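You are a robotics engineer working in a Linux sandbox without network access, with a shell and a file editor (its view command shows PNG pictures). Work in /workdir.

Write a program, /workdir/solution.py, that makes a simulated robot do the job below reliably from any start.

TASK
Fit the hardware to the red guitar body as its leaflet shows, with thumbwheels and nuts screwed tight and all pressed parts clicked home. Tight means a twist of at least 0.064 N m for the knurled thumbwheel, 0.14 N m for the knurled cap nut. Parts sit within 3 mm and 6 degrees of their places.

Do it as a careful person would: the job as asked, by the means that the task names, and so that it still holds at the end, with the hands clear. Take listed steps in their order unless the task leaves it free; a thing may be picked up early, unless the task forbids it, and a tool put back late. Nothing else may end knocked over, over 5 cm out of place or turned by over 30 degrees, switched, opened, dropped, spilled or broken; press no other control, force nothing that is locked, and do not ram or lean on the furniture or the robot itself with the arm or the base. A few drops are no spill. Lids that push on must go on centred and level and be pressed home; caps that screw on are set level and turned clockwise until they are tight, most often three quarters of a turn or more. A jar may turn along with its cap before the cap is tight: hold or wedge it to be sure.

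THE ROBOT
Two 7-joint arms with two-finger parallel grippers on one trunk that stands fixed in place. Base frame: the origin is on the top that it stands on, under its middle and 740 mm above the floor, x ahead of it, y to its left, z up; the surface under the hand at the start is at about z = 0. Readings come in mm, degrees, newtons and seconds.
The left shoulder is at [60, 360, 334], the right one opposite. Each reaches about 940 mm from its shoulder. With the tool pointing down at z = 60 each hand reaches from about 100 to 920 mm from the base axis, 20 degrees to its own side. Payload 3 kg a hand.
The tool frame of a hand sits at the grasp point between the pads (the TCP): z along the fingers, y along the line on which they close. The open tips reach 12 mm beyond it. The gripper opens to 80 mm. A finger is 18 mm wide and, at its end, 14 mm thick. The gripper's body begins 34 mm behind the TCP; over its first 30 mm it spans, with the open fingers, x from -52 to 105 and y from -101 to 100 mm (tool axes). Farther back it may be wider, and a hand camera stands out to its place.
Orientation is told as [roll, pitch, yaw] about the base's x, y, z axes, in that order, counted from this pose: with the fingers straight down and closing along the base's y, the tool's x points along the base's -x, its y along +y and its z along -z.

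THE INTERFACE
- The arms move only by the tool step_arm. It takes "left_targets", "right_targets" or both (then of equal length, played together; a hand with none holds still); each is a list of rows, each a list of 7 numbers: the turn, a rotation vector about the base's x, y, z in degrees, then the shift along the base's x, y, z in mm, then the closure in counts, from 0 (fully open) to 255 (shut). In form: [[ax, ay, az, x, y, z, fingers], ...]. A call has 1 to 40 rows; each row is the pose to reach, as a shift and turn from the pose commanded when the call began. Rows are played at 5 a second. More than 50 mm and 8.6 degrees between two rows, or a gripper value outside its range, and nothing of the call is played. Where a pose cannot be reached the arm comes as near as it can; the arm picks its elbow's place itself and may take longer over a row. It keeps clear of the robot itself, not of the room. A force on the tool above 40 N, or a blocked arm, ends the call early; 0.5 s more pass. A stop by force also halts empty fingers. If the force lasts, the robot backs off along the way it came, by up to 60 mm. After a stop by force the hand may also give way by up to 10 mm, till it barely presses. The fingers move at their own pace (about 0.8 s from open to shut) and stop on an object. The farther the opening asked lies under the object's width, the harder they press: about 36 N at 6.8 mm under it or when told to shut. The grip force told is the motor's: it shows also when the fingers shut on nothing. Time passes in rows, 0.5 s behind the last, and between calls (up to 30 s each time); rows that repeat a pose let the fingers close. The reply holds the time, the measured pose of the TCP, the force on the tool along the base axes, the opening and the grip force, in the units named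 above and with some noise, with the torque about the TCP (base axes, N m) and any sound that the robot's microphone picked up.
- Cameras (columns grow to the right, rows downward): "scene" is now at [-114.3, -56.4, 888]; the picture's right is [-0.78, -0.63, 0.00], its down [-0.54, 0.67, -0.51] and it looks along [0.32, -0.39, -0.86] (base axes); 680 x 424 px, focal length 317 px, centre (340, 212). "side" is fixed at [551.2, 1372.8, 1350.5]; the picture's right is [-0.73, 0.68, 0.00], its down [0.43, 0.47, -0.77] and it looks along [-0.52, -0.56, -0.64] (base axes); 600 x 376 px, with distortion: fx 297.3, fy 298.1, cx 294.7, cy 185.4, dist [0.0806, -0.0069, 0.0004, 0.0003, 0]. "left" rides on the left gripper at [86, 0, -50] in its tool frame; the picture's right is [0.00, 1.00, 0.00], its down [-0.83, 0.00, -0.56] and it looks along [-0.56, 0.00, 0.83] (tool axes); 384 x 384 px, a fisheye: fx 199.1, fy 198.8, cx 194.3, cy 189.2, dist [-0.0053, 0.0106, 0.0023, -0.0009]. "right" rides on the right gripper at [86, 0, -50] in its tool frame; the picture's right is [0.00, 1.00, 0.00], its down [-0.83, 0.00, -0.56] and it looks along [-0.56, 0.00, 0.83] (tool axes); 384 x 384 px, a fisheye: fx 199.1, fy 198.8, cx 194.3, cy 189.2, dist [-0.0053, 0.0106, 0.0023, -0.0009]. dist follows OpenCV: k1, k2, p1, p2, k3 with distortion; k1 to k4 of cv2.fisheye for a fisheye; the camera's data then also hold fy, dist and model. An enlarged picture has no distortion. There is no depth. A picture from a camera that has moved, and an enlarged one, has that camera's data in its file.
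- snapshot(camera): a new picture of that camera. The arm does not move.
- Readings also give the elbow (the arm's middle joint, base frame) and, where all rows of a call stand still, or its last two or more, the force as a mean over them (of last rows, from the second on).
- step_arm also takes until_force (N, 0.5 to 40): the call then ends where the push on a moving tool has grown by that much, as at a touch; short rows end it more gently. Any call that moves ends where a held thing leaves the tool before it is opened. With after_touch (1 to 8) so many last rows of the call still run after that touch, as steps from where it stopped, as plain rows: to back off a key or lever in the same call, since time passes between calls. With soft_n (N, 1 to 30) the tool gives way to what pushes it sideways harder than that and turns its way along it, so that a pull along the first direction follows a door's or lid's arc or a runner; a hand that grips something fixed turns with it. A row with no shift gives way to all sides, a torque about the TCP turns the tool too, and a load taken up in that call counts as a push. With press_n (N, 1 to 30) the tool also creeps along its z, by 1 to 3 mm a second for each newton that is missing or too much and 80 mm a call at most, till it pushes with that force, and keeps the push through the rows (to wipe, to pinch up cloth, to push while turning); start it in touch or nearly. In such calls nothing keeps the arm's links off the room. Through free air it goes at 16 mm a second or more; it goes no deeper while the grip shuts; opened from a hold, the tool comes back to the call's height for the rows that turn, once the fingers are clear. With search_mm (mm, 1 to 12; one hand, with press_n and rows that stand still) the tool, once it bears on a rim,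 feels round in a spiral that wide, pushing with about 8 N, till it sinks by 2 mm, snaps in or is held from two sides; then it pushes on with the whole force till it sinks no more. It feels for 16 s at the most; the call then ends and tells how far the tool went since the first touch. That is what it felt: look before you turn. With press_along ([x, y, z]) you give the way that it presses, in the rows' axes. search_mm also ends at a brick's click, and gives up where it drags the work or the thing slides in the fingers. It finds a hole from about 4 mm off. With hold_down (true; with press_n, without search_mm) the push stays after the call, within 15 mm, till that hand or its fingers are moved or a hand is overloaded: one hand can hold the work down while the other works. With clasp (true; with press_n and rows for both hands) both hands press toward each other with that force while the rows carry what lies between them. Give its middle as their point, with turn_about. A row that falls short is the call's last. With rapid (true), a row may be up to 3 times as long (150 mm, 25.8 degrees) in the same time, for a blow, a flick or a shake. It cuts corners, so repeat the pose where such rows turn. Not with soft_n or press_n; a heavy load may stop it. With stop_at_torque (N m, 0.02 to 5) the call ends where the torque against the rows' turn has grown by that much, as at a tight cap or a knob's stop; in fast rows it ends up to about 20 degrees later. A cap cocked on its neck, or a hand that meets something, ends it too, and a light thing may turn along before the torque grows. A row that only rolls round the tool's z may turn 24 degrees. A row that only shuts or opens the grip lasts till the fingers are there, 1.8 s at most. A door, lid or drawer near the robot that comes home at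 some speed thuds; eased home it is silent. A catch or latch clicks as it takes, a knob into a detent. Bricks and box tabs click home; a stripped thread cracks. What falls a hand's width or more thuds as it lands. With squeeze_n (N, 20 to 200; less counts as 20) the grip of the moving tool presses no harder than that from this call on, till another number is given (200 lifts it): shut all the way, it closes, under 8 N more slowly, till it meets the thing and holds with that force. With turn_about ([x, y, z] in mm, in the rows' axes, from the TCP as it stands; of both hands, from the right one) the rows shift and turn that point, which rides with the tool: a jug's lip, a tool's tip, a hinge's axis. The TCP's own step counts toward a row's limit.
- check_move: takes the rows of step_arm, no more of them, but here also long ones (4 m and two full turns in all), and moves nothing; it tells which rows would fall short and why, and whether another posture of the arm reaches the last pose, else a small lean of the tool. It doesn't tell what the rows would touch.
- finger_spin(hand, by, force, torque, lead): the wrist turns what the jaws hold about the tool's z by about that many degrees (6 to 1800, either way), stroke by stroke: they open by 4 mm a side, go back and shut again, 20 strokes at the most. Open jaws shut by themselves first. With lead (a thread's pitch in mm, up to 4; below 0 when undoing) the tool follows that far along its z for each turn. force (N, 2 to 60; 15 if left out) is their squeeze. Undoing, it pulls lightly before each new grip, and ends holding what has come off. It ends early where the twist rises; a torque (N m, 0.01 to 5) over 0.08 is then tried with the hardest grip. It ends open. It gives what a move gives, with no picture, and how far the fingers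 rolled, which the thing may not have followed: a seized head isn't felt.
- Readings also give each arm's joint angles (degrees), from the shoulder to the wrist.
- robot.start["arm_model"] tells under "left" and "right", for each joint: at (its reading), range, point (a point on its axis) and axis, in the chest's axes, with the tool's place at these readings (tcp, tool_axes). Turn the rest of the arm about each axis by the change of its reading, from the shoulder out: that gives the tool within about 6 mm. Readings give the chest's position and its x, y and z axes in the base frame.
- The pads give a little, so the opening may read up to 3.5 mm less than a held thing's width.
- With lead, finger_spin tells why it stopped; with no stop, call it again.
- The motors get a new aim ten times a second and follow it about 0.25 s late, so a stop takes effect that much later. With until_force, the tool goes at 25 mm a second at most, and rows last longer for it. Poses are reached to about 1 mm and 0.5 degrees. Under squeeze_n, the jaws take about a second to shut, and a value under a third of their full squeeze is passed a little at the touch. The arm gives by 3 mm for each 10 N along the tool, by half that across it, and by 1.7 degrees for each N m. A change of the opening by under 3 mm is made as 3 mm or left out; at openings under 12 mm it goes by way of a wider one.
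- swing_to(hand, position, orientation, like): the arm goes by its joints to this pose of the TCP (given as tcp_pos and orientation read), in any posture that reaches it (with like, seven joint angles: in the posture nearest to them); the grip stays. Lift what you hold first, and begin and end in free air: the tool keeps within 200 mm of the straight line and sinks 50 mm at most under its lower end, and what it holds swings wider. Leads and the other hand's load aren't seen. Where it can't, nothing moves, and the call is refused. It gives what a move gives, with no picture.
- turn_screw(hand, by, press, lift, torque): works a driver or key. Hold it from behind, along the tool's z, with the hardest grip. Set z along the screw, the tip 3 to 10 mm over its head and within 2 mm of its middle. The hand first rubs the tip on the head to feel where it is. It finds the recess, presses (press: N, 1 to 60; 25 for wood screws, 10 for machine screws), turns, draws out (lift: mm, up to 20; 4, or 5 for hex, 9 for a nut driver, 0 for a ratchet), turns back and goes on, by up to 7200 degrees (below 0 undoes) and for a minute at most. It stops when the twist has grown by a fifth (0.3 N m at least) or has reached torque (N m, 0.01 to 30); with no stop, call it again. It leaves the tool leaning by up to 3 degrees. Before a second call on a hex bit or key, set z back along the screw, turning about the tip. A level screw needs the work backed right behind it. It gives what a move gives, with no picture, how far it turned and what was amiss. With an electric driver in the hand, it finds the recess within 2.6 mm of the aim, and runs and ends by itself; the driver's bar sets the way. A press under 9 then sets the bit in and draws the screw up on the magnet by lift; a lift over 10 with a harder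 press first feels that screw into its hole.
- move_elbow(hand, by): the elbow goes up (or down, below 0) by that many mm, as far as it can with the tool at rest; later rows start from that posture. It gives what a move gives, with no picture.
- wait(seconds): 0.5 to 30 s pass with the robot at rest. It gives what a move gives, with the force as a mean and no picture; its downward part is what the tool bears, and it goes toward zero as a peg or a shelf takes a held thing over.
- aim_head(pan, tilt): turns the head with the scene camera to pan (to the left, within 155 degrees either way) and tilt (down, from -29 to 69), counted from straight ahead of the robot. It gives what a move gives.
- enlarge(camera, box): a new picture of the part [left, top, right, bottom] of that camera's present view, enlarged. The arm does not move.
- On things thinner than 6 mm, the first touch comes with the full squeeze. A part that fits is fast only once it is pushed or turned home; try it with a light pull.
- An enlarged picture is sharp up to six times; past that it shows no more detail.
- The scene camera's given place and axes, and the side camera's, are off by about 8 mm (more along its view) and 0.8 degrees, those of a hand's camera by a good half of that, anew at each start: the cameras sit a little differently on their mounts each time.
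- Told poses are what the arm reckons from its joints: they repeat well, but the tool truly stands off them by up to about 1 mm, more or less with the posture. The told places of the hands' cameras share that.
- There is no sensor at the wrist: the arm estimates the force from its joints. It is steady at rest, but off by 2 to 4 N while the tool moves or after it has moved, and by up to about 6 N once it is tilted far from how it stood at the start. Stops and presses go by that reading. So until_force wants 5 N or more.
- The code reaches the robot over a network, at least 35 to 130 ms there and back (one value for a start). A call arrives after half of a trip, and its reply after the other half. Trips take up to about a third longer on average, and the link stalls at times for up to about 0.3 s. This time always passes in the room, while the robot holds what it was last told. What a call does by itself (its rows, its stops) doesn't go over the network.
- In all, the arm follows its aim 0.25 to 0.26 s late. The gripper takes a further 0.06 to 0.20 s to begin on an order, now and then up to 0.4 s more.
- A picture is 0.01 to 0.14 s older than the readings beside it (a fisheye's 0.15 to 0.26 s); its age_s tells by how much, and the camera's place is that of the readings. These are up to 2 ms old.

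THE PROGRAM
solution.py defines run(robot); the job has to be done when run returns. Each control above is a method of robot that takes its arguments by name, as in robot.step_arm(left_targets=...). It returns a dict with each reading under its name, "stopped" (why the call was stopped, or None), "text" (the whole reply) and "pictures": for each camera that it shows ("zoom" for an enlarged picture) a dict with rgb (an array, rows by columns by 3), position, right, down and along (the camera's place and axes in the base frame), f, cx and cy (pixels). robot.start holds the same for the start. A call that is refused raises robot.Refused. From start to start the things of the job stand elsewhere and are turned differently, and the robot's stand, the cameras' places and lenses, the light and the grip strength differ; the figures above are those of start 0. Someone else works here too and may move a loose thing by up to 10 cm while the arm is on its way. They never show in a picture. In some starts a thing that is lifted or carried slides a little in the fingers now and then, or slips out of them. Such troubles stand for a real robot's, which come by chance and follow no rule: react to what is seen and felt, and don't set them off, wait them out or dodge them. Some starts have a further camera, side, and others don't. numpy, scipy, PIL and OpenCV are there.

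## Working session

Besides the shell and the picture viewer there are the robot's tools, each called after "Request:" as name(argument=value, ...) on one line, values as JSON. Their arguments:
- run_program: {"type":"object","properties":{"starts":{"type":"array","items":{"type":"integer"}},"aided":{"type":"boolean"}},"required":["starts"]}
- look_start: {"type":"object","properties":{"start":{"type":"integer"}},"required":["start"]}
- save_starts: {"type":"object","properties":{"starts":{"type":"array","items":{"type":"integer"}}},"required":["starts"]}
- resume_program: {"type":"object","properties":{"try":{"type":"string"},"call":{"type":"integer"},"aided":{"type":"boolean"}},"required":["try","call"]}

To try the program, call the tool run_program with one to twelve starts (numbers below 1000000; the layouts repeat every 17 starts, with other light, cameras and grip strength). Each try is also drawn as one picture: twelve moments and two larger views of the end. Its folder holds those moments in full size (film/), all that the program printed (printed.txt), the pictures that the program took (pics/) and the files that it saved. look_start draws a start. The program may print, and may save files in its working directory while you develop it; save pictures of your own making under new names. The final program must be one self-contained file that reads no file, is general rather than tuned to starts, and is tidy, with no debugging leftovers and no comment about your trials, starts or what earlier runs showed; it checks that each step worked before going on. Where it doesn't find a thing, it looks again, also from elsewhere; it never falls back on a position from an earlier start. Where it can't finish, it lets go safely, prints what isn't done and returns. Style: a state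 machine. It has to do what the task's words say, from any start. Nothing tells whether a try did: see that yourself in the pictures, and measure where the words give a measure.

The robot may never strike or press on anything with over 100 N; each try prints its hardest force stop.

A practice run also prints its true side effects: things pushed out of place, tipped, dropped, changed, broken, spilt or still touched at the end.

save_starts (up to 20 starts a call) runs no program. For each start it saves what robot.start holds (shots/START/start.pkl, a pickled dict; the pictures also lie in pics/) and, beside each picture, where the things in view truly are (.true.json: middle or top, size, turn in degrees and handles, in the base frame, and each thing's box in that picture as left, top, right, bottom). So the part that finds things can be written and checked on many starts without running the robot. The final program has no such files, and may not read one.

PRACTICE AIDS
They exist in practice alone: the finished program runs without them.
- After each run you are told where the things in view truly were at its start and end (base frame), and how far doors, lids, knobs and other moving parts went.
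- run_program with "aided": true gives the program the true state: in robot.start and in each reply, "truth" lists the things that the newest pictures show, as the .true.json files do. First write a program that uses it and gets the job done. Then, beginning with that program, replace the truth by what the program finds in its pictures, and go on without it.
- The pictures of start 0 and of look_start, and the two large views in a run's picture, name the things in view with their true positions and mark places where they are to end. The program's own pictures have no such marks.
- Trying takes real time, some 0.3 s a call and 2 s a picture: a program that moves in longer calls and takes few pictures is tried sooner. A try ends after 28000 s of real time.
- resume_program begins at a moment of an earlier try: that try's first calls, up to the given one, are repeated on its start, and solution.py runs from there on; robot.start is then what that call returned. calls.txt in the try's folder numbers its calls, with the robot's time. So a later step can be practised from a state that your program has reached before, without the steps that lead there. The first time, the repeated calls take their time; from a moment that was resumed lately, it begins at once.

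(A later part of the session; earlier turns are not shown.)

```bash
cd /workdir; dev/sl.sh 037_start206 037_start207 037_start208 037_start209 | cut -c1-1100 | sed -E 's/  ok [0-9/s]+ ([a-z ]+) \([^)]*\)\.;/\1;/g'
```

```text
===== 037_start206
 SURVEY@30
  rel 106/136s tailpiece [305 -390 0] right c162 relay tilt2 ;145/202s SIGHT@145 tailpiece [411 -487 0] right c132 wield tilt52 <<RAKE (tailpiece): the swing was stopped: the held thing left the tool>> RECOVER@179 SEEK@181 SURVEY@197
290/425s SIGHT@290 bridge [115 -473 0] right c1273 drag[17 5 -0] tilt45 NUDGE@303 SIGHT@315 SIGHT@319 cap nut [404 368 0] right c45 relay tilt7 SET_DOWN@344 <<SET_DOWN (cap nut): the swing was stopped: the held thing left the tool>> RECOVER@345 SEEK@347
358/589s SIGHT@358 SEEK@362
  rel 370/606s cap nut [344 311 0] right c49 relay tilt0 ;  rel 402/643s toggle switch [115 -248 0] left c240 relay tilt29 ;464/733s SIGHT@464 SEEK@467 SURVEY@489
565/869s SIGHT@565 SEEK@571 SURVEY@587
664/1014s SIGHT@664 SIGHT@670 knob [506 -307 0] right c581 drag[-41 -30 -0] tilt1 NUDGE@683 SIGHT@690 knob [467 -335 0] right c74 relay tilt17 SET_DOWN@715
  rel 724/1167s knob [222 -303 0] left c182 relay tilt0 ;764/1223s <<The tailpiece has not been found.>> SURVEY@764
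866/1379s SIGHT@866 bridge [115 -473 0] right c802 drag[60 18 -0] tilt50 NUDGE@884 <<NUDGE (bridge): the hand did not get down to it>> RECOVER@893 SEEK@895
904/1476s <<The tailpiece has not been found.>> <<SKIPPING tailpiece []>>
thumbwheel ;1016/1770s thumbwheel [390 -422 0] right c80 square tilt0 <<PICK (thumbwheel): the hand did not get down to it>> RECOVER@1033 SEEK@1035
1042/1797s thumbwheel [390 -422 0] right c84 square tilt0 <<PICK (thumbwheel): the hand did not get down to it>> RECOVER@1054 SEEK@1056
1063/1824s thumbwheel [390 -422 0] right c131 square tilt0 <<PICK (thumbwheel): the hand did not get down to it>> RECOVER@1075 SEEK@1077
1084/1851s thumbwheel [390 -422 0] right c185 square tilt0 <<PICK (thumbwheel): the hand did not get down to it>> RECOVER@1101 SEEK@1103
1110/1877s thumbwheel [390 -422 0] right c191 square tilt0 <<PICK (thumbwheel): the hand did not get down to it>> RECOVER@1127 SEEK@1129
1136/1904s thumbwheel [390 -422 0] right c302 square tilt0 <<PICK (thumbwheel): the hand did not get down to it>> RECOVER@1150 SURVEY@1152
1229/2031s SIGHT@1229 thumbwheel [390 -422 0] right c130 relay tilt20 <<PICK (thumbwheel): the hand did not get down to it>> RECOVER@1247 SEEK@1249
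1256/2077s thumbwheel [390 -422 0] right c137 relay tilt20 <<PICK (thumbwheel): the hand did not get down to it>> RECOVER@1273 SEEK@1275
  rel 1282/2109s thumbwheel [390 -422 0] right c150 relay tilt16 ;thumbwheel ;1416/2406s bridge [116 -473 0] right c1413 drag[5 -4 0] tilt34 NUDGE@1431 SIGHT@1443 <<SKIPPING bridge ['bridge']>>
1448/2478s cap nut [271 113 0] right c63 square tilt0 <<LOCATE (cap nut): it is not where it was>> RECOVER@1456 SEEK@1457
cap nut ;1636/3007s cap nut [273 110 0] right c48 square tilt0 REL:h7.5 SCR: <<The cap nut lies beside its place.>> <<The cap nut is not home yet (+7.1 mm, 0.06).>>
1707/3153s SIGHT@1707 SEEK@1713
  rel 1720/3166s cap nut [328 -249 50] right c143 relay tilt0 ;1760/3216s cap nut [629 -426 0] right c10 square tilt0 <<CARRY (cap nut): the swing was stopped: the held thing left the tool>> RECOVER@1777 SEEK@1779
1786/3246s SIGHT@1786 SEEK@1790
  rel 1797/3255s cap nut [616 -355 0] right c271 relay tilt26 ;1831/3297s cap nut [269 134 0] right c39 square tilt0 <<INSERT (cap nut): it sticks 9.5 mm above its seat>> RECOVER@1866 SET_DOWN@1867
1879/3370s cap nut [269 154 0] right c30 square tilt0 <<INSERT (cap nut): it sticks 9.6 mm above its seat>> RECOVER@1913 <<INSERT (cap nut): it sticks 9.6 mm above its seat>> RECOVER@1931 <<INSERT (cap nut): it sticks 9.5 mm above its seat>> RECOVER@1948 SET_DOWN@1949
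1962/3506s cap nut [269 154 0] right c32 square tilt0 <<LOCATE (cap nut): it is not where it was>> RECOVER@1967 SEEK@1968
1975/3519s cap nut [268 153 0] right c42 square tilt0 <<INSERT (cap nut): it sticks 9.7 mm above its seat>> RECOVER@2013 <<INSERT (cap nut): it sticks 9.8 mm above its seat>> RECOVER@2029 SET_DOWN@2030
2043/3628s cap nut [269 154 0] right c35 square tilt0 <<CARRY (cap nut): the swing was stopped: the held thing left the tool>> RECOVER@2065 SEEK@2067
2074/3664s cap nut [298 152 0] right c39 square tilt0 <<INSERT (cap nut): it sticks 8.5 mm above its seat>> RECOVER@2120 <<INSERT (cap nut): it sticks 8.8 mm above its seat>> RECOVER@2136 SET_DOWN@2137
2149/3778s cap nut [269 134 0] right c30 square tilt0 <<LOCATE (cap nut): it is not where it was>> RECOVER@2154 SEEK@2155
2162/3790s cap nut [267 134 0] right c44 square tilt0 <<PICK (cap nut): the fingers shut to 20.2 mm>> RECOVER@2175 SEEK@2178

===== 037_start207
 SURVEY@30
108/150s SIGHT@108 tailpiece [156 -602 0] right c146 wield tilt38 @139[501 -565][-41 -45] c102 tilt1 SET_DOWN@150
  rel 160/257s thumbwheel [458 -607 0] right c144 relay tilt0 ;  rel 197/305s cap nut [437 -180 0] right c46 relay tilt0 ;229/351s SIGHT@229 tailpiece [110 -697 0] right c106 wield tilt52 @267[184 -397][4 -52] c477 tilt42 @289[184 -448][-3 -65] c315 tilt31 SET_DOWN@302
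  rel 317/517s battery [181 -510 0] right c181 relay tilt36 ;  rel 350/565s black pickup [201 -203 0] right c149 relay tilt24 ;381/607s SIGHT@381 knob [342 -806 0] right c76 relay tilt13 SET_DOWN@406 <<SET_DOWN (knob): the swing was stopped: the held thing left the tool>> RECOVER@407 SEEK@410
420/665s SIGHT@420 SEEK@424 SURVEY@440
521/793s tailpiece [111 -697 0] right c86 square tilt0 <<LOCATE (tailpiece): it is not where it was>> RECOVER@531 SEEK@533
tailpiece ;thumbwheel ;thumbwheel ;bridge ;855/1488s cap nut [630 -57 0] right c38 square tilt0 <<PICK (cap nut): the hand does not get up: the held thing left the tool>> RECOVER@872 SEEK@875
883/1522s cap nut [630 -36 0] right c22 square tilt0 <<LOCATE (cap nut): it is not where it was>> RECOVER@888 SEEK@889
896/1538s cap nut [631 -36 0] right c36 square tilt0 <<INSERT (cap nut): it has shifted in the fingers>> RECOVER@924 SET_DOWN@925
935/1592s cap nut [630 -57 0] right c32 square tilt0 <<LOCATE (cap nut): it is not where it was>> RECOVER@941 SEEK@942
949/1612s cap nut [634 -62 0] right c35 square tilt0 <<INSERT (cap nut): it has turned by 24 degrees in the fingers>> RECOVER@975 <<CARRY (cap nut): it cannot be fitted as it lies in the fingers>> RECOVER@976 SET_DOWN@976
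986/1668s cap nut [630 -57 0] right c26 square tilt0 <<LOCATE (cap nut): it is not where it was>> RECOVER@992 SEEK@993
1001/1688s cap nut [631 -57 0] right c23 square tilt0 <<INSERT (cap nut): it has turned by 31 degrees in the fingers>> RECOVER@1032 <<CARRY (cap nut): it cannot be fitted as it lies in the fingers>> RECOVER@1033 SET_DOWN@1033
cap nut ;1188/2114s cap nut [110 -697 0] right c60 square tilt0 <<LOCATE (cap nut): it is not where it was>> RECOVER@1194 SEEK@1195
1202/2131s cap nut [108 -698 0] right c54 square tilt0 <<INSERT (cap nut): it has shifted in the fingers>> RECOVER@1226 REL:h7.6 SCR: <<The cap nut is not home yet (+1.6 mm, 0.14).>> SCR: <<The cap nut lies beside its place.>> <<The cap nut is not home yet (+3.4 mm, -0.00).>>
1347/2477s SIGHT@1347 SEEK@1353 SURVEY@1369
  rel 1448/2615s switch cap [471 -774 22] right c115 relay tilt22 ;1485/2681s <<The cap nut has not been found.>> SURVEY@1485
1563/2786s <<The cap nut has not been found.>> SURVEY@1563
1646/2907s <<The cap nut has not been found.>> <<SKIPPING cap nut []>>
battery ;black pickup ;gold pickup ;pickguard ;pickup ring ;1902/3230s pickup ring [363 16 14] right c38 square tilt0 <<PICK (pickup ring): the hand does not get up: the held thing left the tool>> RECOVER@1923 SEEK@1926
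pickup ring ;toggle switch ;2043/3396s output jack [361 -605 0] right c227 square tilt0 <<LOCATE (output jack): the right arm cannot swing there>> RECOVER@2051 SEEK@2053
output jack ;control panel ;2164/3554s switch cap [341 134 22] right c65 square tilt0 <<LOCATE (switch cap): it is not where it was>> RECOVER@2171 SEEK@2172 SURVEY@2188
switch cap ;2305/3749s knob [549 -700 0] right c32 square tilt0 SNA:h0.8 REL:h-0.6! OK (+0.2 mm, 0.92).

===== 037_start208
 SURVEY@26
  rel 106/139s thumbwheel [65 -588 0] right c164 relay tilt26 ;  rel 143/203s black pickup [147 -232 0] left c187 relay tilt7 ;  rel 207/299s gold pickup [45 -220 0] left c190 relay tilt17 ;238/348s SIGHT@238 SEEK@239
  rel 251/366s toggle switch [109 -517 0] right c234 relay tilt40 ;281/406s SIGHT@281 tailpiece [216 -759 0] right c60 wield tilt52 @319[454 -406][15 8] c675 tilt33 <<RAKE (tailpiece): the hand did not get down to it>> RECOVER@328 SET_DOWN@329
339/494s tailpiece [220 -747 0] right c42 wield tilt52 @368[454 -406][7 -5] c852 tilt26 <<RAKE (tailpiece): the hand did not get down to it>> RECOVER@374 SET_DOWN@375
386/560s knob [454 -406 0] right c907 drag[6 -3 0] tilt14 NUDGE@397 SIGHT@409 tailpiece [220 -747 0] right c155 wield tilt38 @446[458 -410][11 19] c611 tilt40 @467[457 -400][-1 -12] c665 tilt35 @483[457 -400][14 9] c561 tilt24 @498[459 -396][6 6] c157 tilt23 SET_DOWN@514
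  rel 524/784s knob [464 -388 0] right c319 relay tilt9 ;tailpiece ;thumbwheel ;thumbwheel ;bridge ;cap nut ;cap nut ;1171/2215s battery [311 6 0] right c62 square tilt0 <<CARRY (battery): it cannot be fitted as it lies in the fingers>> RECOVER@1189 SET_DOWN@1189
battery ;black pickup ;gold pickup ;1328/2398s pickguard [447 -115 14] right c56 square tilt0 REL:h2.8 PRESS@1374 <<The pickguard is not home yet (+2.7 mm, 1.09).>> PRESS@1394 <<The pickguard is not home yet (+2.7 mm, 1.10).>> PRESS@1415 <<The pickguard is not home yet (+2.5 mm, 1.08).>>
1431/2516s SIGHT@1431 SEEK@1437 SURVEY@1453
1533/2653s <<The pickguard has not been found.>> SURVEY@1533
1607/2766s <<The pickguard has not been found.>> SURVEY@1607
1689/2883s <<The pickguard has not been found.>> <<SKIPPING pickguard []>>
pickup ring ;pickup ring ;toggle switch ;output jack ;1901/3143s control panel [192 -823 0] right c46 square tilt0 <<INSERT (control panel): it sticks 6.5 mm above its seat>> RECOVER@1943 <<INSERT (control panel): it has turned by 22 degrees in the fingers>> RECOVER@1956 <<CARRY (control panel): it cannot be fitted as it lies in the fingers>> RECOVER@1957 SET_DOWN@1957
control panel ;switch cap ;knob ;knob ;knob ;knob ;2260/3585s FINISH@2260 <<All the hardware is fitted.>>

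===== 037_start209
 SURVEY@31
112/150s SIGHT@112 thumbwheel [211 -316 0] left c278 relay tilt3 <<LOCATE (thumbwheel): the left arm cannot swing there>> RECOVER@148 SEEK@150
  rel 163/244s thumbwheel [210 -316 0] left c309 relay tilt1 ;  rel 198/295s bridge [212 -434 0] right c309 relay tilt40 ;236/360s SIGHT@236 tailpiece [187 -602 0] right c126 wield tilt38 @270[520 -261][10 31] c251 tilt32 @289[530 -229][-1 36] c305 tilt37 @305[529 -197][-0 30] c233 tilt24 @323[537 -183][-4 20] c250 tilt23 @341[537 -165][-4 42] c198 tilt25 @354[537 -125][-4 38] c184 tilt16 @367[533 -93][-11 45] c145 tilt10 SET_DOWN@383
  rel 394/620s cap nut [525 -51 0] right c73 relay tilt0 ;  rel 432/670s cap nut [555 -16 0] right c47 relay tilt6 ;464/714s SIGHT@464 knob [256 -477 0] right c140 relay tilt32 <<PICK (knob): the fingers shut to 0.0 mm>> RECOVER@482 SEEK@485
  rel 492/754s knob [233 -526 0] right c99 relay tilt26 ;tailpiece ;thumbwheel ;thumbwheel ;bridge ;cap nut ;cap nut ;battery ;black pickup ;gold pickup ;pickguard ;pickup ring ;pickup ring ;toggle switch ;output jack ;control panel ;switch cap ;knob ;knob ;knob ;knob ;1832/3070s FINISH@1832 <<All the hardware is fitted.>>
```

```bash
cd /workdir; dev/sl.sh 037_start210 037_start211 037_start215 037_start216 | cut -c1-900 | sed -E 's/  ok [0-9/s]+ ([a-z ]+) \([^)]*\)\.;/\1;/g'
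```

```text
===== 037_start210
 SURVEY@31
  rel 113/143s tailpiece [670 -636 0] right c151 relay tilt14 ;  rel 147/202s bridge [238 -522 0] right c197 relay tilt31 ;185/253s SIGHT@185 tailpiece [270 3 0] right c40 wield tilt52 @219[404 -103][-11 22] c478 tilt36 @238[400 -97][-10 27] c219 tilt17 SET_DOWN@249
  rel 260/368s cap nut [387 -79 0] right c33 relay tilt3 ;293/406s SIGHT@293 tailpiece [250 -17 0] right c46 wield tilt52 @322[502 -262][12 11] c706 tilt29 @342[502 -259][13 11] c742 tilt20 @362[502 -259][15 8] c796 tilt33 @377[502 -259][14 8] c690 tilt20 @395[500 -258][15 1] c759 tilt14 @409[500 -259][16 4] c855 tilt26 @423[500 -258][15 -1] c705 tilt11 @441[500 -258][14 8] c745 tilt20 @454[500 -258][13 -2] c796 tilt3 SET_DOWN@466
477/704s SIGHT@477 tailpiece [230 -17 0] right c45 wield tilt52 @511[500 -258][13 8] c785 tilt24 @530[500 -259][15 4] c723 tilt33 @546[500 -258][15 9] c746 tilt31 @566[500 -259][16 -2] c943 tilt33 @583[500 -258][14 6] c825 tilt22 <<RAKE (tailpiece): it has turned by 25 degrees in the fingers>> RECOVER@598 SET_DOWN@598
608/908s cap nut [513 -252 0] right c1283 push[9 -0 -0] tilt12 NUDGE@617 <<NUDGE (cap nut): the hand did not get down to it>> RECOVER@626 SEEK@628
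636/946s SIGHT@636 tailpiece [230 -17 0] right c50 wield tilt52 @669[500 -255][17 5] c683 tilt33 @689[499 -255][13 -11] c829 tilt31 @709[499 -254][15 -7] c738 tilt32 @723[499 -254][4 -8] c613 tilt12 @741[500 -258][15 -1] c1016 tilt22 @759[500 -258][15 -4] c834 tilt3 @772[500 -258][14 7] c858 tilt25 @787[500 -258][15 2] c908 tilt3 SET_DOWN@803
813/1218s SIGHT@813 tailpiece [230 -17 0] right c177 wield tilt38 @840[501 -258][13 9] c923 tilt30 SET_DOWN@857
867/1300s SIGHT@867 tailpiece [230 3 0] right c48 wield tilt52 @902[500 -258][15 10] c775 tilt36 @918[500 -258][16 2] c923 tilt21 @937[500 -257][14 7] c956 tilt20 @953[500 -257][8 -5] c1097 tilt22 @968[500 -257][14 7] c838 tilt20 @987[500 -258][13 0] c931 tilt6 SET_DOWN@1003
1013/1540s SIGHT@1013 tailpiece [230 -17 0] right c177 wield tilt38 @1046[500 -258][16 2] c796 tilt21 @1059[496 -255][10 -6] c710 tilt14 @1076[496 -255][11 -7] c681 tilt18 @1091[496 -255][5 -8] c780 tilt19 @1110[496 -254][11 -11] c770 tilt31 @1127[496 -255][8 -13] c865 tilt26 @1141[496 -255][12 -9] c787 tilt31 @1159[496 -254][12 -10] c739 tilt10 @1178[496 -254][9 -12] c812 tilt26 SET_DOWN@1185
  rel 1195/1822s black pickup [106 -115 0] right c166 relay tilt25 ;1231/1866s SIGHT@1231 gold pickup [160 -240 0] left c193 relay tilt1 <<PICK (gold pickup): the hand did not get down to it>> RECOVER@1282 SEEK@1284
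  rel 1297/1955s gold pickup [160 -240 0] left c220 relay tilt14 ;1333/2007s SIGHT@1333 SEEK@1334
  rel 1346/2024s control panel [80 -590 0] right c161 relay tilt14 ;  rel 1385/2079s knob [656 -528 0] right c144 relay tilt15 ;tailpiece ;thumbwheel ;thumbwheel ;bridge ;cap nut ;1894/3127s SIGHT@1894 <<SKIPPING cap nut ['cap nut']>>
battery ;black pickup ;gold pickup ;pickguard ;pickup ring ;pickup ring ;toggle switch ;output jack ;control panel ;switch cap ;knob ;2442/3777s knob [442 -500 0] right c59 square tilt0 SNA:h0.5! REL:h0.5! OK (+0.4 mm, 0.87).

===== 037_start211
 SURVEY@32
  rel 110/145s thumbwheel [657 -646 0] right c151 relay tilt2 ;  rel 149/214s tailpiece [126 -619 0] right c145 relay tilt0 ;192/274s tailpiece [110 -697 0] right c94 wield tilt52 @224[197 -421][-37 -85] c297 tilt36 SET_DOWN@240
  rel 250/372s bridge [162 -503 0] right c208 relay tilt35 ;  rel 286/418s cap nut [509 -165 0] right c73 relay tilt0 ;  rel 321/463s black pickup [166 -208 0] right c238 relay tilt24 ;  rel 356/510s toggle switch [678 -762 0] right c152 relay tilt26 ;  rel 394/557s knob [462 -574 0] right c141 relay tilt5 ;  rel 428/599s knob [327 -581 0] right c41 relay tilt1 ;tailpiece ;498/684s thumbwheel [250 -657 0] right c33 square tilt0 <<INSERT (thumbwheel): it sticks 6.1 mm above its seat>> RECOVER@532 REL:h1.9 SCR: <<The thumbwheel lies beside its place.>> <<The thumbwheel is not home yet (+7.2 mm, 0.10).>>
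563/780s SIGHT@563 SEEK@567
574/791s thumbwheel [421 -421 55] right c16 relay tilt0 <<PICK (thumbwheel): the fingers shut to 0.0 mm>> RECOVER@592 SEEK@595
  rel 602/820s thumbwheel [424 -421 50] right c39 relay tilt0 ;627/853s thumbwheel [184 -776 0] right c43 square tilt0 <<PICK (thumbwheel): the hand does not get up: the held thing left the tool>> RECOVER@643 SEEK@646
thumbwheel ;thumbwheel ;bridge ;cap nut ;cap nut ;1248/2346s battery [306 -135 0] right c81 square tilt0 <<INSERT (battery): it has turned by 32 degrees in the fingers>> RECOVER@1278 <<CARRY (battery): it cannot be fitted as it lies in the fingers>> RECOVER@1279 SET_DOWN@1279 <<SET_DOWN (battery): something lies where it was to go>> RECOVER@1288 SET_DOWN@1289 <<SET_DOWN (battery): something lies where it was to go>> RECOVER@1294 SET_DOWN@1295 <<SET_DOWN (battery): it has turned by 29 degrees in the fingers>> RECOVER@1299 SET_DOWN@1299
1309/2431s battery [350 -137 0] right c19 square tilt0 <<CARRY (battery): the swing was stopped: the held thing left the tool>> RECOVER@1331 SEEK@1333 SURVEY@1351
1437/2584s battery [362 270 0] right c52 square tilt0 <<LOCATE (battery): it is not where it was>> RECOVER@1443 SEEK@1444
1451/2616s battery [377 269 0] right c37 square tilt0 <<LOCATE (battery): it is not where it was>> RECOVER@1456 SEEK@1457 SURVEY@1474
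1554/2755s SIGHT@1554 battery [301 -319 50] right c116 relay tilt24 SET_DOWN@1576 <<SET_DOWN (battery): something lies where it was to go>> RECOVER@1581 SET_DOWN@1582 <<SET_DOWN (battery): something lies where it was to go>> RECOVER@1587 SET_DOWN@1588 <<SET_DOWN (battery): the swing was stopped: the held thing left the tool>> RECOVER@1590 SEEK@1592 <<SKIPPING battery ['battery']>>
1608/2845s black pickup [149 -35 0] right c115 square tilt0 <<INSERT (black pickup): it sticks 3.1 mm above its seat>> RECOVER@1651 <<INSERT (black pickup): it has turned by 10 degrees in the fingers>> RECOVER@1658 REL:h-2.5 OK (-0.7 mm, 0.78).
gold pickup ;pickguard ;pickup ring ;1835/3127s pickup ring [445 28 14] right c39 square tilt0 <<PICK (pickup ring): the hand does not get up: the held thing left the tool>> RECOVER@1852 SEEK@1855
pickup ring ;toggle switch ;1964/3279s output jack [366 -644 0] right c32 square tilt0 <<LOCATE (output jack): it is not where it was>> RECOVER@1969 SEEK@1970
1977/3294s output jack [371 -671 0] right c29 square tilt0 <<LOCATE (output jack): it is not where it was>> RECOVER@1982 SEEK@1983
1999/3317s output jack [371 -671 0] right c39 square tilt0 <<PICK (output jack): the hand did not get down to it>> RECOVER@2016 SEEK@2018 SURVEY@2034
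2111/3461s <<The output jack has not been found.>> SURVEY@2111
2196/3575s <<The output jack has not been found.>> SURVEY@2196
2276/3692s <<The output jack has not been found.>> <<SKIPPING output jack []>>
control panel ;2325/3760s switch cap [464 -738 22] right c65 square tilt0 SNA:h-0.4! REL:h-0.4! OK (-0.1 mm, 0.63).

===== 037_start215
 SURVEY@32
110/142s SIGHT@110 tailpiece [100 -187 0] left c223 relay tilt8 SET_DOWN@166 <<SET_DOWN (tailpiece): the left arm cannot swing there>> RECOVER@175 SET_DOWN@176 <<SET_DOWN (tailpiece): the left arm cannot swing there>> RECOVER@176 SET_DOWN@176 <<SET_DOWN (tailpiece): the left arm cannot swing there>> RECOVER@180 SET_DOWN@180 <<SET_DOWN (tailpiece): the left arm cannot swing there>> RECOVER@180 SET_DOWN@180 <<SET_DOWN (tailpiece): the left arm cannot swing there>> RECOVER@181 SET_DOWN@181 <<SET_DOWN (tailpiece): the left arm cannot swing there>> RECOVER@183 SET_DOWN@183
  rel 196/282s thumbwheel [206 -253 0] left c149 relay tilt0 ;  rel 231/328s tailpiece [170 103 0] right c99 wield tilt52 ;279/402s SIGHT@279 thumbwheel [677 -357 0] right c435 relay tilt47 <<PICK (thumbwheel): the hand does not get up: the held thing left the tool>> RECOVER@307 SEEK@310
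  rel 319/461s thumbwheel [670 -342 0] right c245 relay tilt14 ;  rel 354/510s cap nut [588 344 0] left c154 relay tilt5 ;  rel 398/578s black pickup [159 251 0] right c86 relay tilt13 ;  rel 439/631s gold pickup [417 357 0] right c42 relay tilt5 ;  rel 471/677s control panel [312 -403 0] right c89 relay tilt14 ;505/719s SIGHT@505 tailpiece [170 103 0] right c206 wield tilt38 @535[526 -262][3 -46] c164 tilt6 SET_DOWN@549
  rel 558/809s knob [530 -309 0] right c22 relay tilt4 ;593/856s SIGHT@593 tailpiece [150 83 0] right c71 wield tilt52 @623[514 -52][16 28] c203 tilt20 @642[533 -27][-3 63] c248 tilt32 @660[535 32][-1 40] c194 tilt19 @673[535 68][-7 38] c188 tilt18 @691[535 103][-1 62] c151 tilt21 SET_DOWN@704
  rel 714/1057s knob [539 163 0] right c69 relay tilt14 ;  rel 753/1108s knob [230 -483 0] right c270 relay tilt40 ;tailpiece ;thumbwheel ;thumbwheel ;bridge ;cap nut ;cap nut ;battery ;black pickup ;gold pickup ;pickguard ;pickup ring ;pickup ring ;toggle switch ;1735/2897s output jack [568 -399 0] right c23 square tilt0 <<PICK (output jack): the hand does not get up: the held thing left the tool>> RECOVER@1757 SEEK@1760 SURVEY@1777
1861/3063s <<The output jack has not been found.>> SURVEY@1861
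1937/3175s <<The output jack has not been found.>> SURVEY@1937
2017/3282s <<The output jack has not been found.>> <<SKIPPING output jack []>>
control panel ;switch cap ;knob ;knob ;knob ;knob ;2310/3618s FINISH@2310 <<All the hardware is fitted.>>

===== 037_start216
 SURVEY@32
  rel 110/146s thumbwheel [647 -365 0] right c49 relay tilt2 ;  rel 148/212s thumbwheel [286 -405 0] right c161 relay tilt23 ;  rel 180/254s bridge [145 -237 0] right c245 relay tilt37 ;  rel 217/304s cap nut [399 113 0] right c141 relay tilt0 ;  rel 248/346s cap nut [505 135 0] right c59 relay tilt8 ;  rel 285/395s battery [66 229 0] right c146 relay tilt12 ;  rel 318/444s toggle switch [207 -338 0] right c233 relay tilt42 ;  rel 354/491s knob [328 -282 0] right c198 relay tilt0 ;  rel 394/544s knob [517 61 0] right c340 relay tilt10 ;  rel 431/597s knob [581 -324 0] right c44 relay tilt10 ;tailpiece ;thumbwheel ;thumbwheel ;bridge ;cap nut ;cap nut ;battery ;  ok 1111
```

```bash
cd /workdir; dev/sl.sh 037_start217 037_start220 | cut -c1-700 | sed -E 's/  ok [0-9/s]+ ([a-z ]+) \([^)]*\)\.;/\1;/g'
```

```text
===== 037_start217
 SURVEY@30
110/150s SIGHT@110 tailpiece [197 -781 0] right c58 wield tilt52 @143[211 -454][-26 -35] c280 tilt25 @161[195 -488][-5 -46] c270 tilt37 @176[191 -526][-6 -40] c205 tilt21 SET_DOWN@192
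  rel 202/332s thumbwheel [188 -563 0] right c158 relay tilt4 ;  rel 238/382s bridge [142 -545 0] right c192 relay tilt36 ;274/429s SIGHT@274 tailpiece [190 -758 0] right c54 wield tilt52 @304[434 -290][3 36] c186 tilt4 SET_DOWN@315
  rel 326/513s cap nut [442 -273 0] right c32 relay tilt0 ;  rel 363/562s knob [614 -732 0] right c99 relay tilt15 ;398/616s tailpiece [210 -738 0] right c34 square tilt0 <<CARRY (tailpiece): the right arm cannot swing there>> RECOVER@425 <<CARRY (tailpiece): the right arm cannot swing there>> RECOVER@431 <<CARRY (tailpiece): the right arm cannot swing there>> RECOVER@437 SET_DOWN@437
tailpiece ;thumbwheel ;thumbwheel ;713/1259s bridge [110 -778 0] right c47 square tilt0 <<PICK (bridge): the hand does not get up: the held thing left the tool>> RECOVER@734 SEEK@737
750/1300s bridge [95 -803 0] right c46 square tilt0 <<LOCATE (bridge): it is not where it was>> RECOVER@755 SEEK@756
769/1324s bridge [96 -803 0] right c75 square tilt0 <<CARRY (bridge): the swing was stopped: the held thing left the tool>> RECOVER@792 SEEK@794 SURVEY@811
890/1479s <<The bridge has not been found.>> SURVEY@890
968/1600s SIGHT@968 output jack [623 -782 7] right c82 relay tilt0 <<PICK (output jack): the fingers shut to 0.0 mm>> RECOVER@993 SEEK@996
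  rel 1005/1664s output jack [639 -850 0] right c97 relay tilt19 ;  rel 1037/1705s switch cap [482 -873 22] right c198 relay tilt1 ;1074/1754s <<The bridge has not been found.>> SURVEY@1074
1153/1853s <<The bridge has not been found.>> <<SKIPPING bridge []>>
cap nut ;cap nut ;1450/2612s battery [344 -276 0] right c122 square tilt0 <<INSERT (battery): it has turned by 31 degrees in the fingers>> RECOVER@1481 <<CARRY (battery): it cannot be fitted as it lies in the fingers>> RECOVER@1482 SET_DOWN@1482 <<SET_DOWN (battery): something lies where it was to go>> RECOVER@1490 SET_DOWN@1491 <<SET_DOWN (battery): something lies where it was to go>> RECOVER@1496 SET_DOWN@1497 <<SET_DOWN (battery): something lies where it was to go>> RECOVER@1503 SET_DOWN@1504 <<SET_DOWN (battery): something lies where it was to go>> RECOVER@1511 SET_DOWN@1512 <<SET_DOWN (battery): the swing was stopped: the
1610/2819s battery [363 169 0] right c41 square tilt0 <<LOCATE (battery): it is not where it was>> RECOVER@1615 SEEK@1616
1623/2848s battery [378 169 0] right c35 square tilt0 <<LOCATE (battery): it is not where it was>> RECOVER@1628 SEEK@1629
1636/2862s battery [378 168 0] right c37 square tilt0 <<PICK (battery): the hand did not get down to it>> RECOVER@1650 SEEK@1652
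1659/2892s battery [369 169 0] right c35 square tilt0 <<PICK (battery): the hand did not get down to it>> RECOVER@1673 SEEK@1675
1682/2918s battery [369 170 0] right c37 square tilt0 <<PICK (battery): the hand did not get down to it>> RECOVER@1698 SURVEY@1700
1779/3041s battery [379 170 0] right c240 square tilt0 <<LOCATE (battery): it is not where it was>> RECOVER@1784 SEEK@1785
1798/3074s battery [357 177 0] right c39 square tilt0 <<LOCATE (battery): it is not where it was>> RECOVER@1803 SEEK@1804
1811/3090s battery [379 170 0] right c237 square tilt0 <<LOCATE (battery): it is not where it was>> RECOVER@1819 SEEK@1821 <<SKIPPING battery []>>
black pickup ;gold pickup ;pickguard ;1978/3286s pickup ring [477 -170 14] right c48 square tilt0 <<PICK (pickup ring): the hand does not get up: the held thing left the tool>> RECOVER@1998 SEEK@2000
2007/3318s pickup ring [467 -87 14] right c27 square tilt0 <<INSERT (pickup ring): the move fell short: the held thing left the tool>> RECOVER@2029 SEEK@2032 SURVEY@2048
2128/3470s pickup ring [478 -170 14] right c32 square tilt0 <<INSERT (pickup ring): it sticks 7.8 mm above its seat>> RECOVER@2160 SET_DOWN@2161 <<SET_DOWN (pickup ring): something lies where it was to go>> RECOVER@2166 <<CARRY (pickup ring): the swing was stopped: the held thing left the tool>> RECOVER@2168 SEEK@2170
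2177/3546s SIGHT@2177 FINISH@2181 <<Not done: pickup ring, pickup ring, toggle switch, output jack, control panel, switch cap, knob, knob, knob, knob>>

===== 037_start220
 SURVEY@31
  rel 112/140s thumbwheel [317 -915 0] right c148 relay tilt24 ;  rel 150/208s bridge [126 -589 0] right c234 relay tilt26 ;  rel 190/262s battery [231 -263 0] right c162 relay tilt32 ;226/309s SIGHT@226 black pickup [208 -410 0] left c251 relay tilt1 <<LOCATE (black pickup): the left arm cannot swing there>> RECOVER@260 SEEK@262
275/384s black pickup [208 -410 0] left c347 relay tilt10 <<PICK (black pickup): the fingers shut to 77.4 mm>> RECOVER@293 SEEK@296
309/432s black pickup [207 -409 0] left c457 relay tilt4 <<LOCATE (black pickup): the left arm cannot swing there>> RECOVER@317 SEEK@319
332/481s tailpiece [156 -778 0] right c184 wield tilt38 @362[207 -409][-20 46] c257 tilt40 @382[189 -362][6 29] c408 tilt26 @397[198 -338][29 -3] c606 tilt42 @413[222 -342][23 66] c421 tilt38 SET_DOWN@427
  rel 439/677s black pickup [238 -275 0] right c188 relay tilt36 ;478/730s SIGHT@478 knob [401 -685 0] right c203 relay tilt0 <<PICK (knob): the fingers shut to 40.1 mm>> RECOVER@501 SEEK@504
511/774s knob [401 -685 0] right c270 relay tilt1 <<PICK (knob): the fingers shut to 40.0 mm>> RECOVER@529 SEEK@532
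539/812s knob [402 -685 0] right c274 relay tilt24 <<PICK (knob): the fingers shut to 40.0 mm>> RECOVER@557 SURVEY@560
633/928s SIGHT@633 knob [401 -684 0] right c372 relay tilt6 <<PICK (knob): the fingers shut to 40.1 mm>> RECOVER@651 SEEK@654
661/992s knob [402 -685 0] right c334 relay tilt26 <<PICK (knob): the fingers shut to 40.0 mm>> RECOVER@679 SEEK@682
689/1030s knob [401 -684 0] right c411 relay tilt14 <<PICK (knob): the fingers shut to 39.6 mm>> RECOVER@702 SEEK@705
712/1064s knob [401 -684 0] right c427 relay tilt44 <<PICK (knob): the fingers shut to 39.4 mm>> RECOVER@730 SEEK@733
740/1102s tailpiece [110 -818 0] right c96 wield tilt52 @768[402 -684][2 -16] c656 tilt25 @786[401 -684][15 -5] c648 tilt7 @799[401 -684][2 -16] c598 tilt6 @817[401 -685][14 -8] c586 tilt16 @836[402 -684][15 -5] c693 tilt18 <<RAKE (tailpiece): the hand did not get down to it>> RECOVER@840 SET_DOWN@841
851/1292s knob [402 -684 0] right c522 relay tilt2 <<PICK (knob): the fingers shut to 39.4 mm>> RECOVER@867 SURVEY@870
947/1432s SIGHT@947 tailpiece [110 -837 0] right c66 wield tilt52 @980[404 -684][-0 -16] c590 tilt6 @998[403 -684][29 -2] c603 tilt25 <<RAKE (tailpiece): the hand did not get down to it>> RECOVER@1007 SET_DOWN@1008
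1019/1558s tailpiece [111 -837 0] right c105 wield tilt52 @1047[402 -683][0 -18] c653 tilt35 @1067[401 -683][0 -16] c713 tilt24 @1080[401 -683][15 -7] c628 tilt14 @1100[407 -683][23 -3] c424 tilt16 <<RAKE (tailpiece): the hand did not get down to it>> RECOVER@1104 SET_DOWN@1105
1116/1721s knob [407 -683 0] right c297 relay tilt0 <<PICK (knob): the fingers shut to 39.8 mm>> RECOVER@1132 SEEK@1135
1142/1757s knob [402 -686 0] right c438 relay tilt36 <<PICK (knob): the fingers shut to 39.8 mm>> RECOVER@1155 SEEK@1158
1165/1793s tailpiece [111 -837 0] right c200 wield tilt38 @1194[402 -685][15 -7] c707 tilt35 @1212[402 -684][3 -15] c697 tilt21 @1230[402 -684][16 -4] c607 tilt3 @1248[401 -684][0 -16] c629 tilt15 @1263[401 -684][19 -2] c605 tilt29 <<RAKE (tailpiece): the hand did not get down to it>> RECOVER@1269 SET_DOWN@1270
1281/1978s knob [401 -684 0] right c573 relay tilt6 <<PICK (knob): the fingers shut to 39.8 mm>> RECOVER@1300 SURVEY@1303
1384/2130s SIGHT@1384 tailpiece [110 -837 0] right c234 wield tilt38 @1415[401 -684][1 -16] c671 tilt9 @1430[401 -684][2 -16] c701 tilt6 @1448[401 -684][2 -16] c714 tilt16 @1461[401 -684][15 -4] c685 tilt12 @1474[401 -684][1 -16] c736 tilt16 @1496[401 -684][15 -8] c733 tilt47 @1519[401 -684][0 -16] c702 tilt14 @1533[401 -684][1 -16] c701 tilt20 @1550[401 -684][15 -7] c743 tilt41 <<RAKE (tailpiece): the hand did not get down to it>> RECOVER@1554 SET_DOWN@1555
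1566/2465s tailpiece [131 -837 0] right c103 wield tilt52 <<RAKE (tailpiece): the swing was stopped: the held thing left the tool>> RECOVER@1591 SEEK@1593
  rel 1600/2506s tailpiece [432 -561 50] right c47 relay tilt0 ;1631/2542s knob [401 -684 0] right c577 relay tilt22 <<PICK (knob): the fingers shut to 39.8 mm>> RECOVER@1650 SEEK@1653
1660/2603s tailpiece [111 -817 0] right c100 wield tilt52 <<PICK (tailpiece): the hand does not get up: the held thing left the tool>> RECOVER@1679 SEEK@1682
  rel 1690/2642s tailpiece [108 -818 0] right c44 relay tilt0 ;1724/2679s tailpiece [111 -817 0] right c221 wield tilt38 @1750[401 -684][0 -15] c764 tilt20 @1768[401 -684][3 -16] c668 tilt18 @1781[401 -684][1 -15] c740 tilt15 @1799[401 -684][16 -4] c729 tilt40 <<RAKE (tailpiece): the hand did not get down to it>> <<SKIPPING tailpiece ['knob', 'tailpiece']>> SET_DOWN@1808
thumbwheel ;thumbwheel ;bridge ;cap nut ;2236/3767s cap nut [552 -109 0] right c31 square tilt0 REL:h6.4 SCR: OK (+0.1 mm, 0.75).
```

```bash
cd /workdir
ls runs/037_start211/o12[5-9]* runs/037_start217/o14[6-9]*; cat dev/mont.py; python3 dev/mont.py pics/m.png 4 0.6 $(ls runs/037_start211/o12[5-9]*held* runs/037_start217/o14[6-9]*held*); sed -n '/\[1248 /,/\[1299 /p' runs/037_start211/log.txt | cut -c1-150
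```

```text
runs/037_start211/o1255_look_closer.jpg
runs/037_start211/o1258_look_closer.jpg
runs/037_start211/o1269_see_held.jpg
runs/037_start211/o1278_see_held.jpg
runs/037_start211/o1286_see_held.jpg
runs/037_start211/o1292_see_held.jpg
runs/037_start211/o1299_see_held.jpg
runs/037_start217/o1471_see_held.jpg
runs/037_start217/o1481_see_held.jpg
runs/037_start217/o1488_see_held.jpg
runs/037_start217/o1494_see_held.jpg
import cv2,glob,sys,numpy as np
def mont(files,out,cols=3,scale=1,label=True):
    ims=[]
    for f in files:
        im=cv2.imread(f) if isinstance(f,str) else f
        if scale!=1: im=cv2.resize(im,None,fx=scale,fy=scale,interpolation=cv2.INTER_CUBIC if scale>1 else cv2.INTER_AREA)
        if label and isinstance(f,str): cv2.putText(im,f.split('/')[-1][:-4],(3,12),0,0.4,(0,255,255),1)
        ims.append(im)
    H=max(i.shape[0] for i in ims); W=max(i.shape[1] for i in ims)
    rows=(len(ims)+cols-1)//cols
    M=np.zeros((rows*H,cols*W,3),np.uint8)
    for k,i in enumerate(ims): M[k//cols*H:k//cols*H+i.shape[0],k%cols*W:k%cols*W+i.shape[1]]=i
    cv2.imwrite(out,M)
if __name__=='__main__':
    mont(sys.argv[4:],sys.argv[1],int(sys.argv[2]),float(sys.argv[3]))
  [1248 2346s cpu87] CHOOSE 
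  [1248 2346s cpu88] LOCATE battery at [ 306. -135.    0.] right c81 square tilt0 q[ 14.  -9.  33. 168.  14.  20.  11.]
      #1255 look_closer d [ 0.02  0.31 -0.    0.   -0.   -1.12] 0.98
      #1258 look_closer d [-0.02  0.01  0.02  0.   -0.   -0.08] 0.93
  [1258 2358s cpu88] PICK 
      #1269 see_held d [ 0.03  0.05  0.33  0.04  0.37 -0.07] 0.88
  [1270 2371s cpu88] CARRY 
  [1275 2380s cpu88] INSERT 
      #1278 see_held d [-0.06  0.05 -1.35 -0.02 -2.52 -0.08] 0.25
      #1278 see_held d [ 0.1   0.01  0.55 -0.02  1.87  0.02] 1.14
INSERT (battery): it has turned by 32 degrees in the fingers
  [1278 2382s cpu88] RECOVER 
  [1279 2383s cpu88] CARRY 
CARRY (battery): it cannot be fitted as it lies in the fingers
  [1279 2383s cpu88] RECOVER 
  [1279 2383s cpu88] SET_DOWN 
      #1286 see_held d [ 0.    0.   -0.04 -0.03  0.    0.  ] 1.13
SET_DOWN (battery): something lies where it was to go
  [1288 2397s cpu89] RECOVER 
  [1289 2399s cpu89] SET_DOWN 
      #1292 see_held d [ 0.    0.    0.1  -0.07 -0.06  0.03] 1.02
SET_DOWN (battery): something lies where it was to go
  [1294 2406s cpu90] RECOVER 
  [1295 2408s cpu90] SET_DOWN 
      #1299 see_held d [-0.    0.   -0.23 -0.01  0.06  0.  ] -0.06
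      #1299 see_held d [-0.03  0.02  0.28  0.03  0.72 -0.12] 0.82
SET_DOWN (battery): it has turned by 29 degrees in the fingers
  [1299 2414s cpu91] RECOVER 
```

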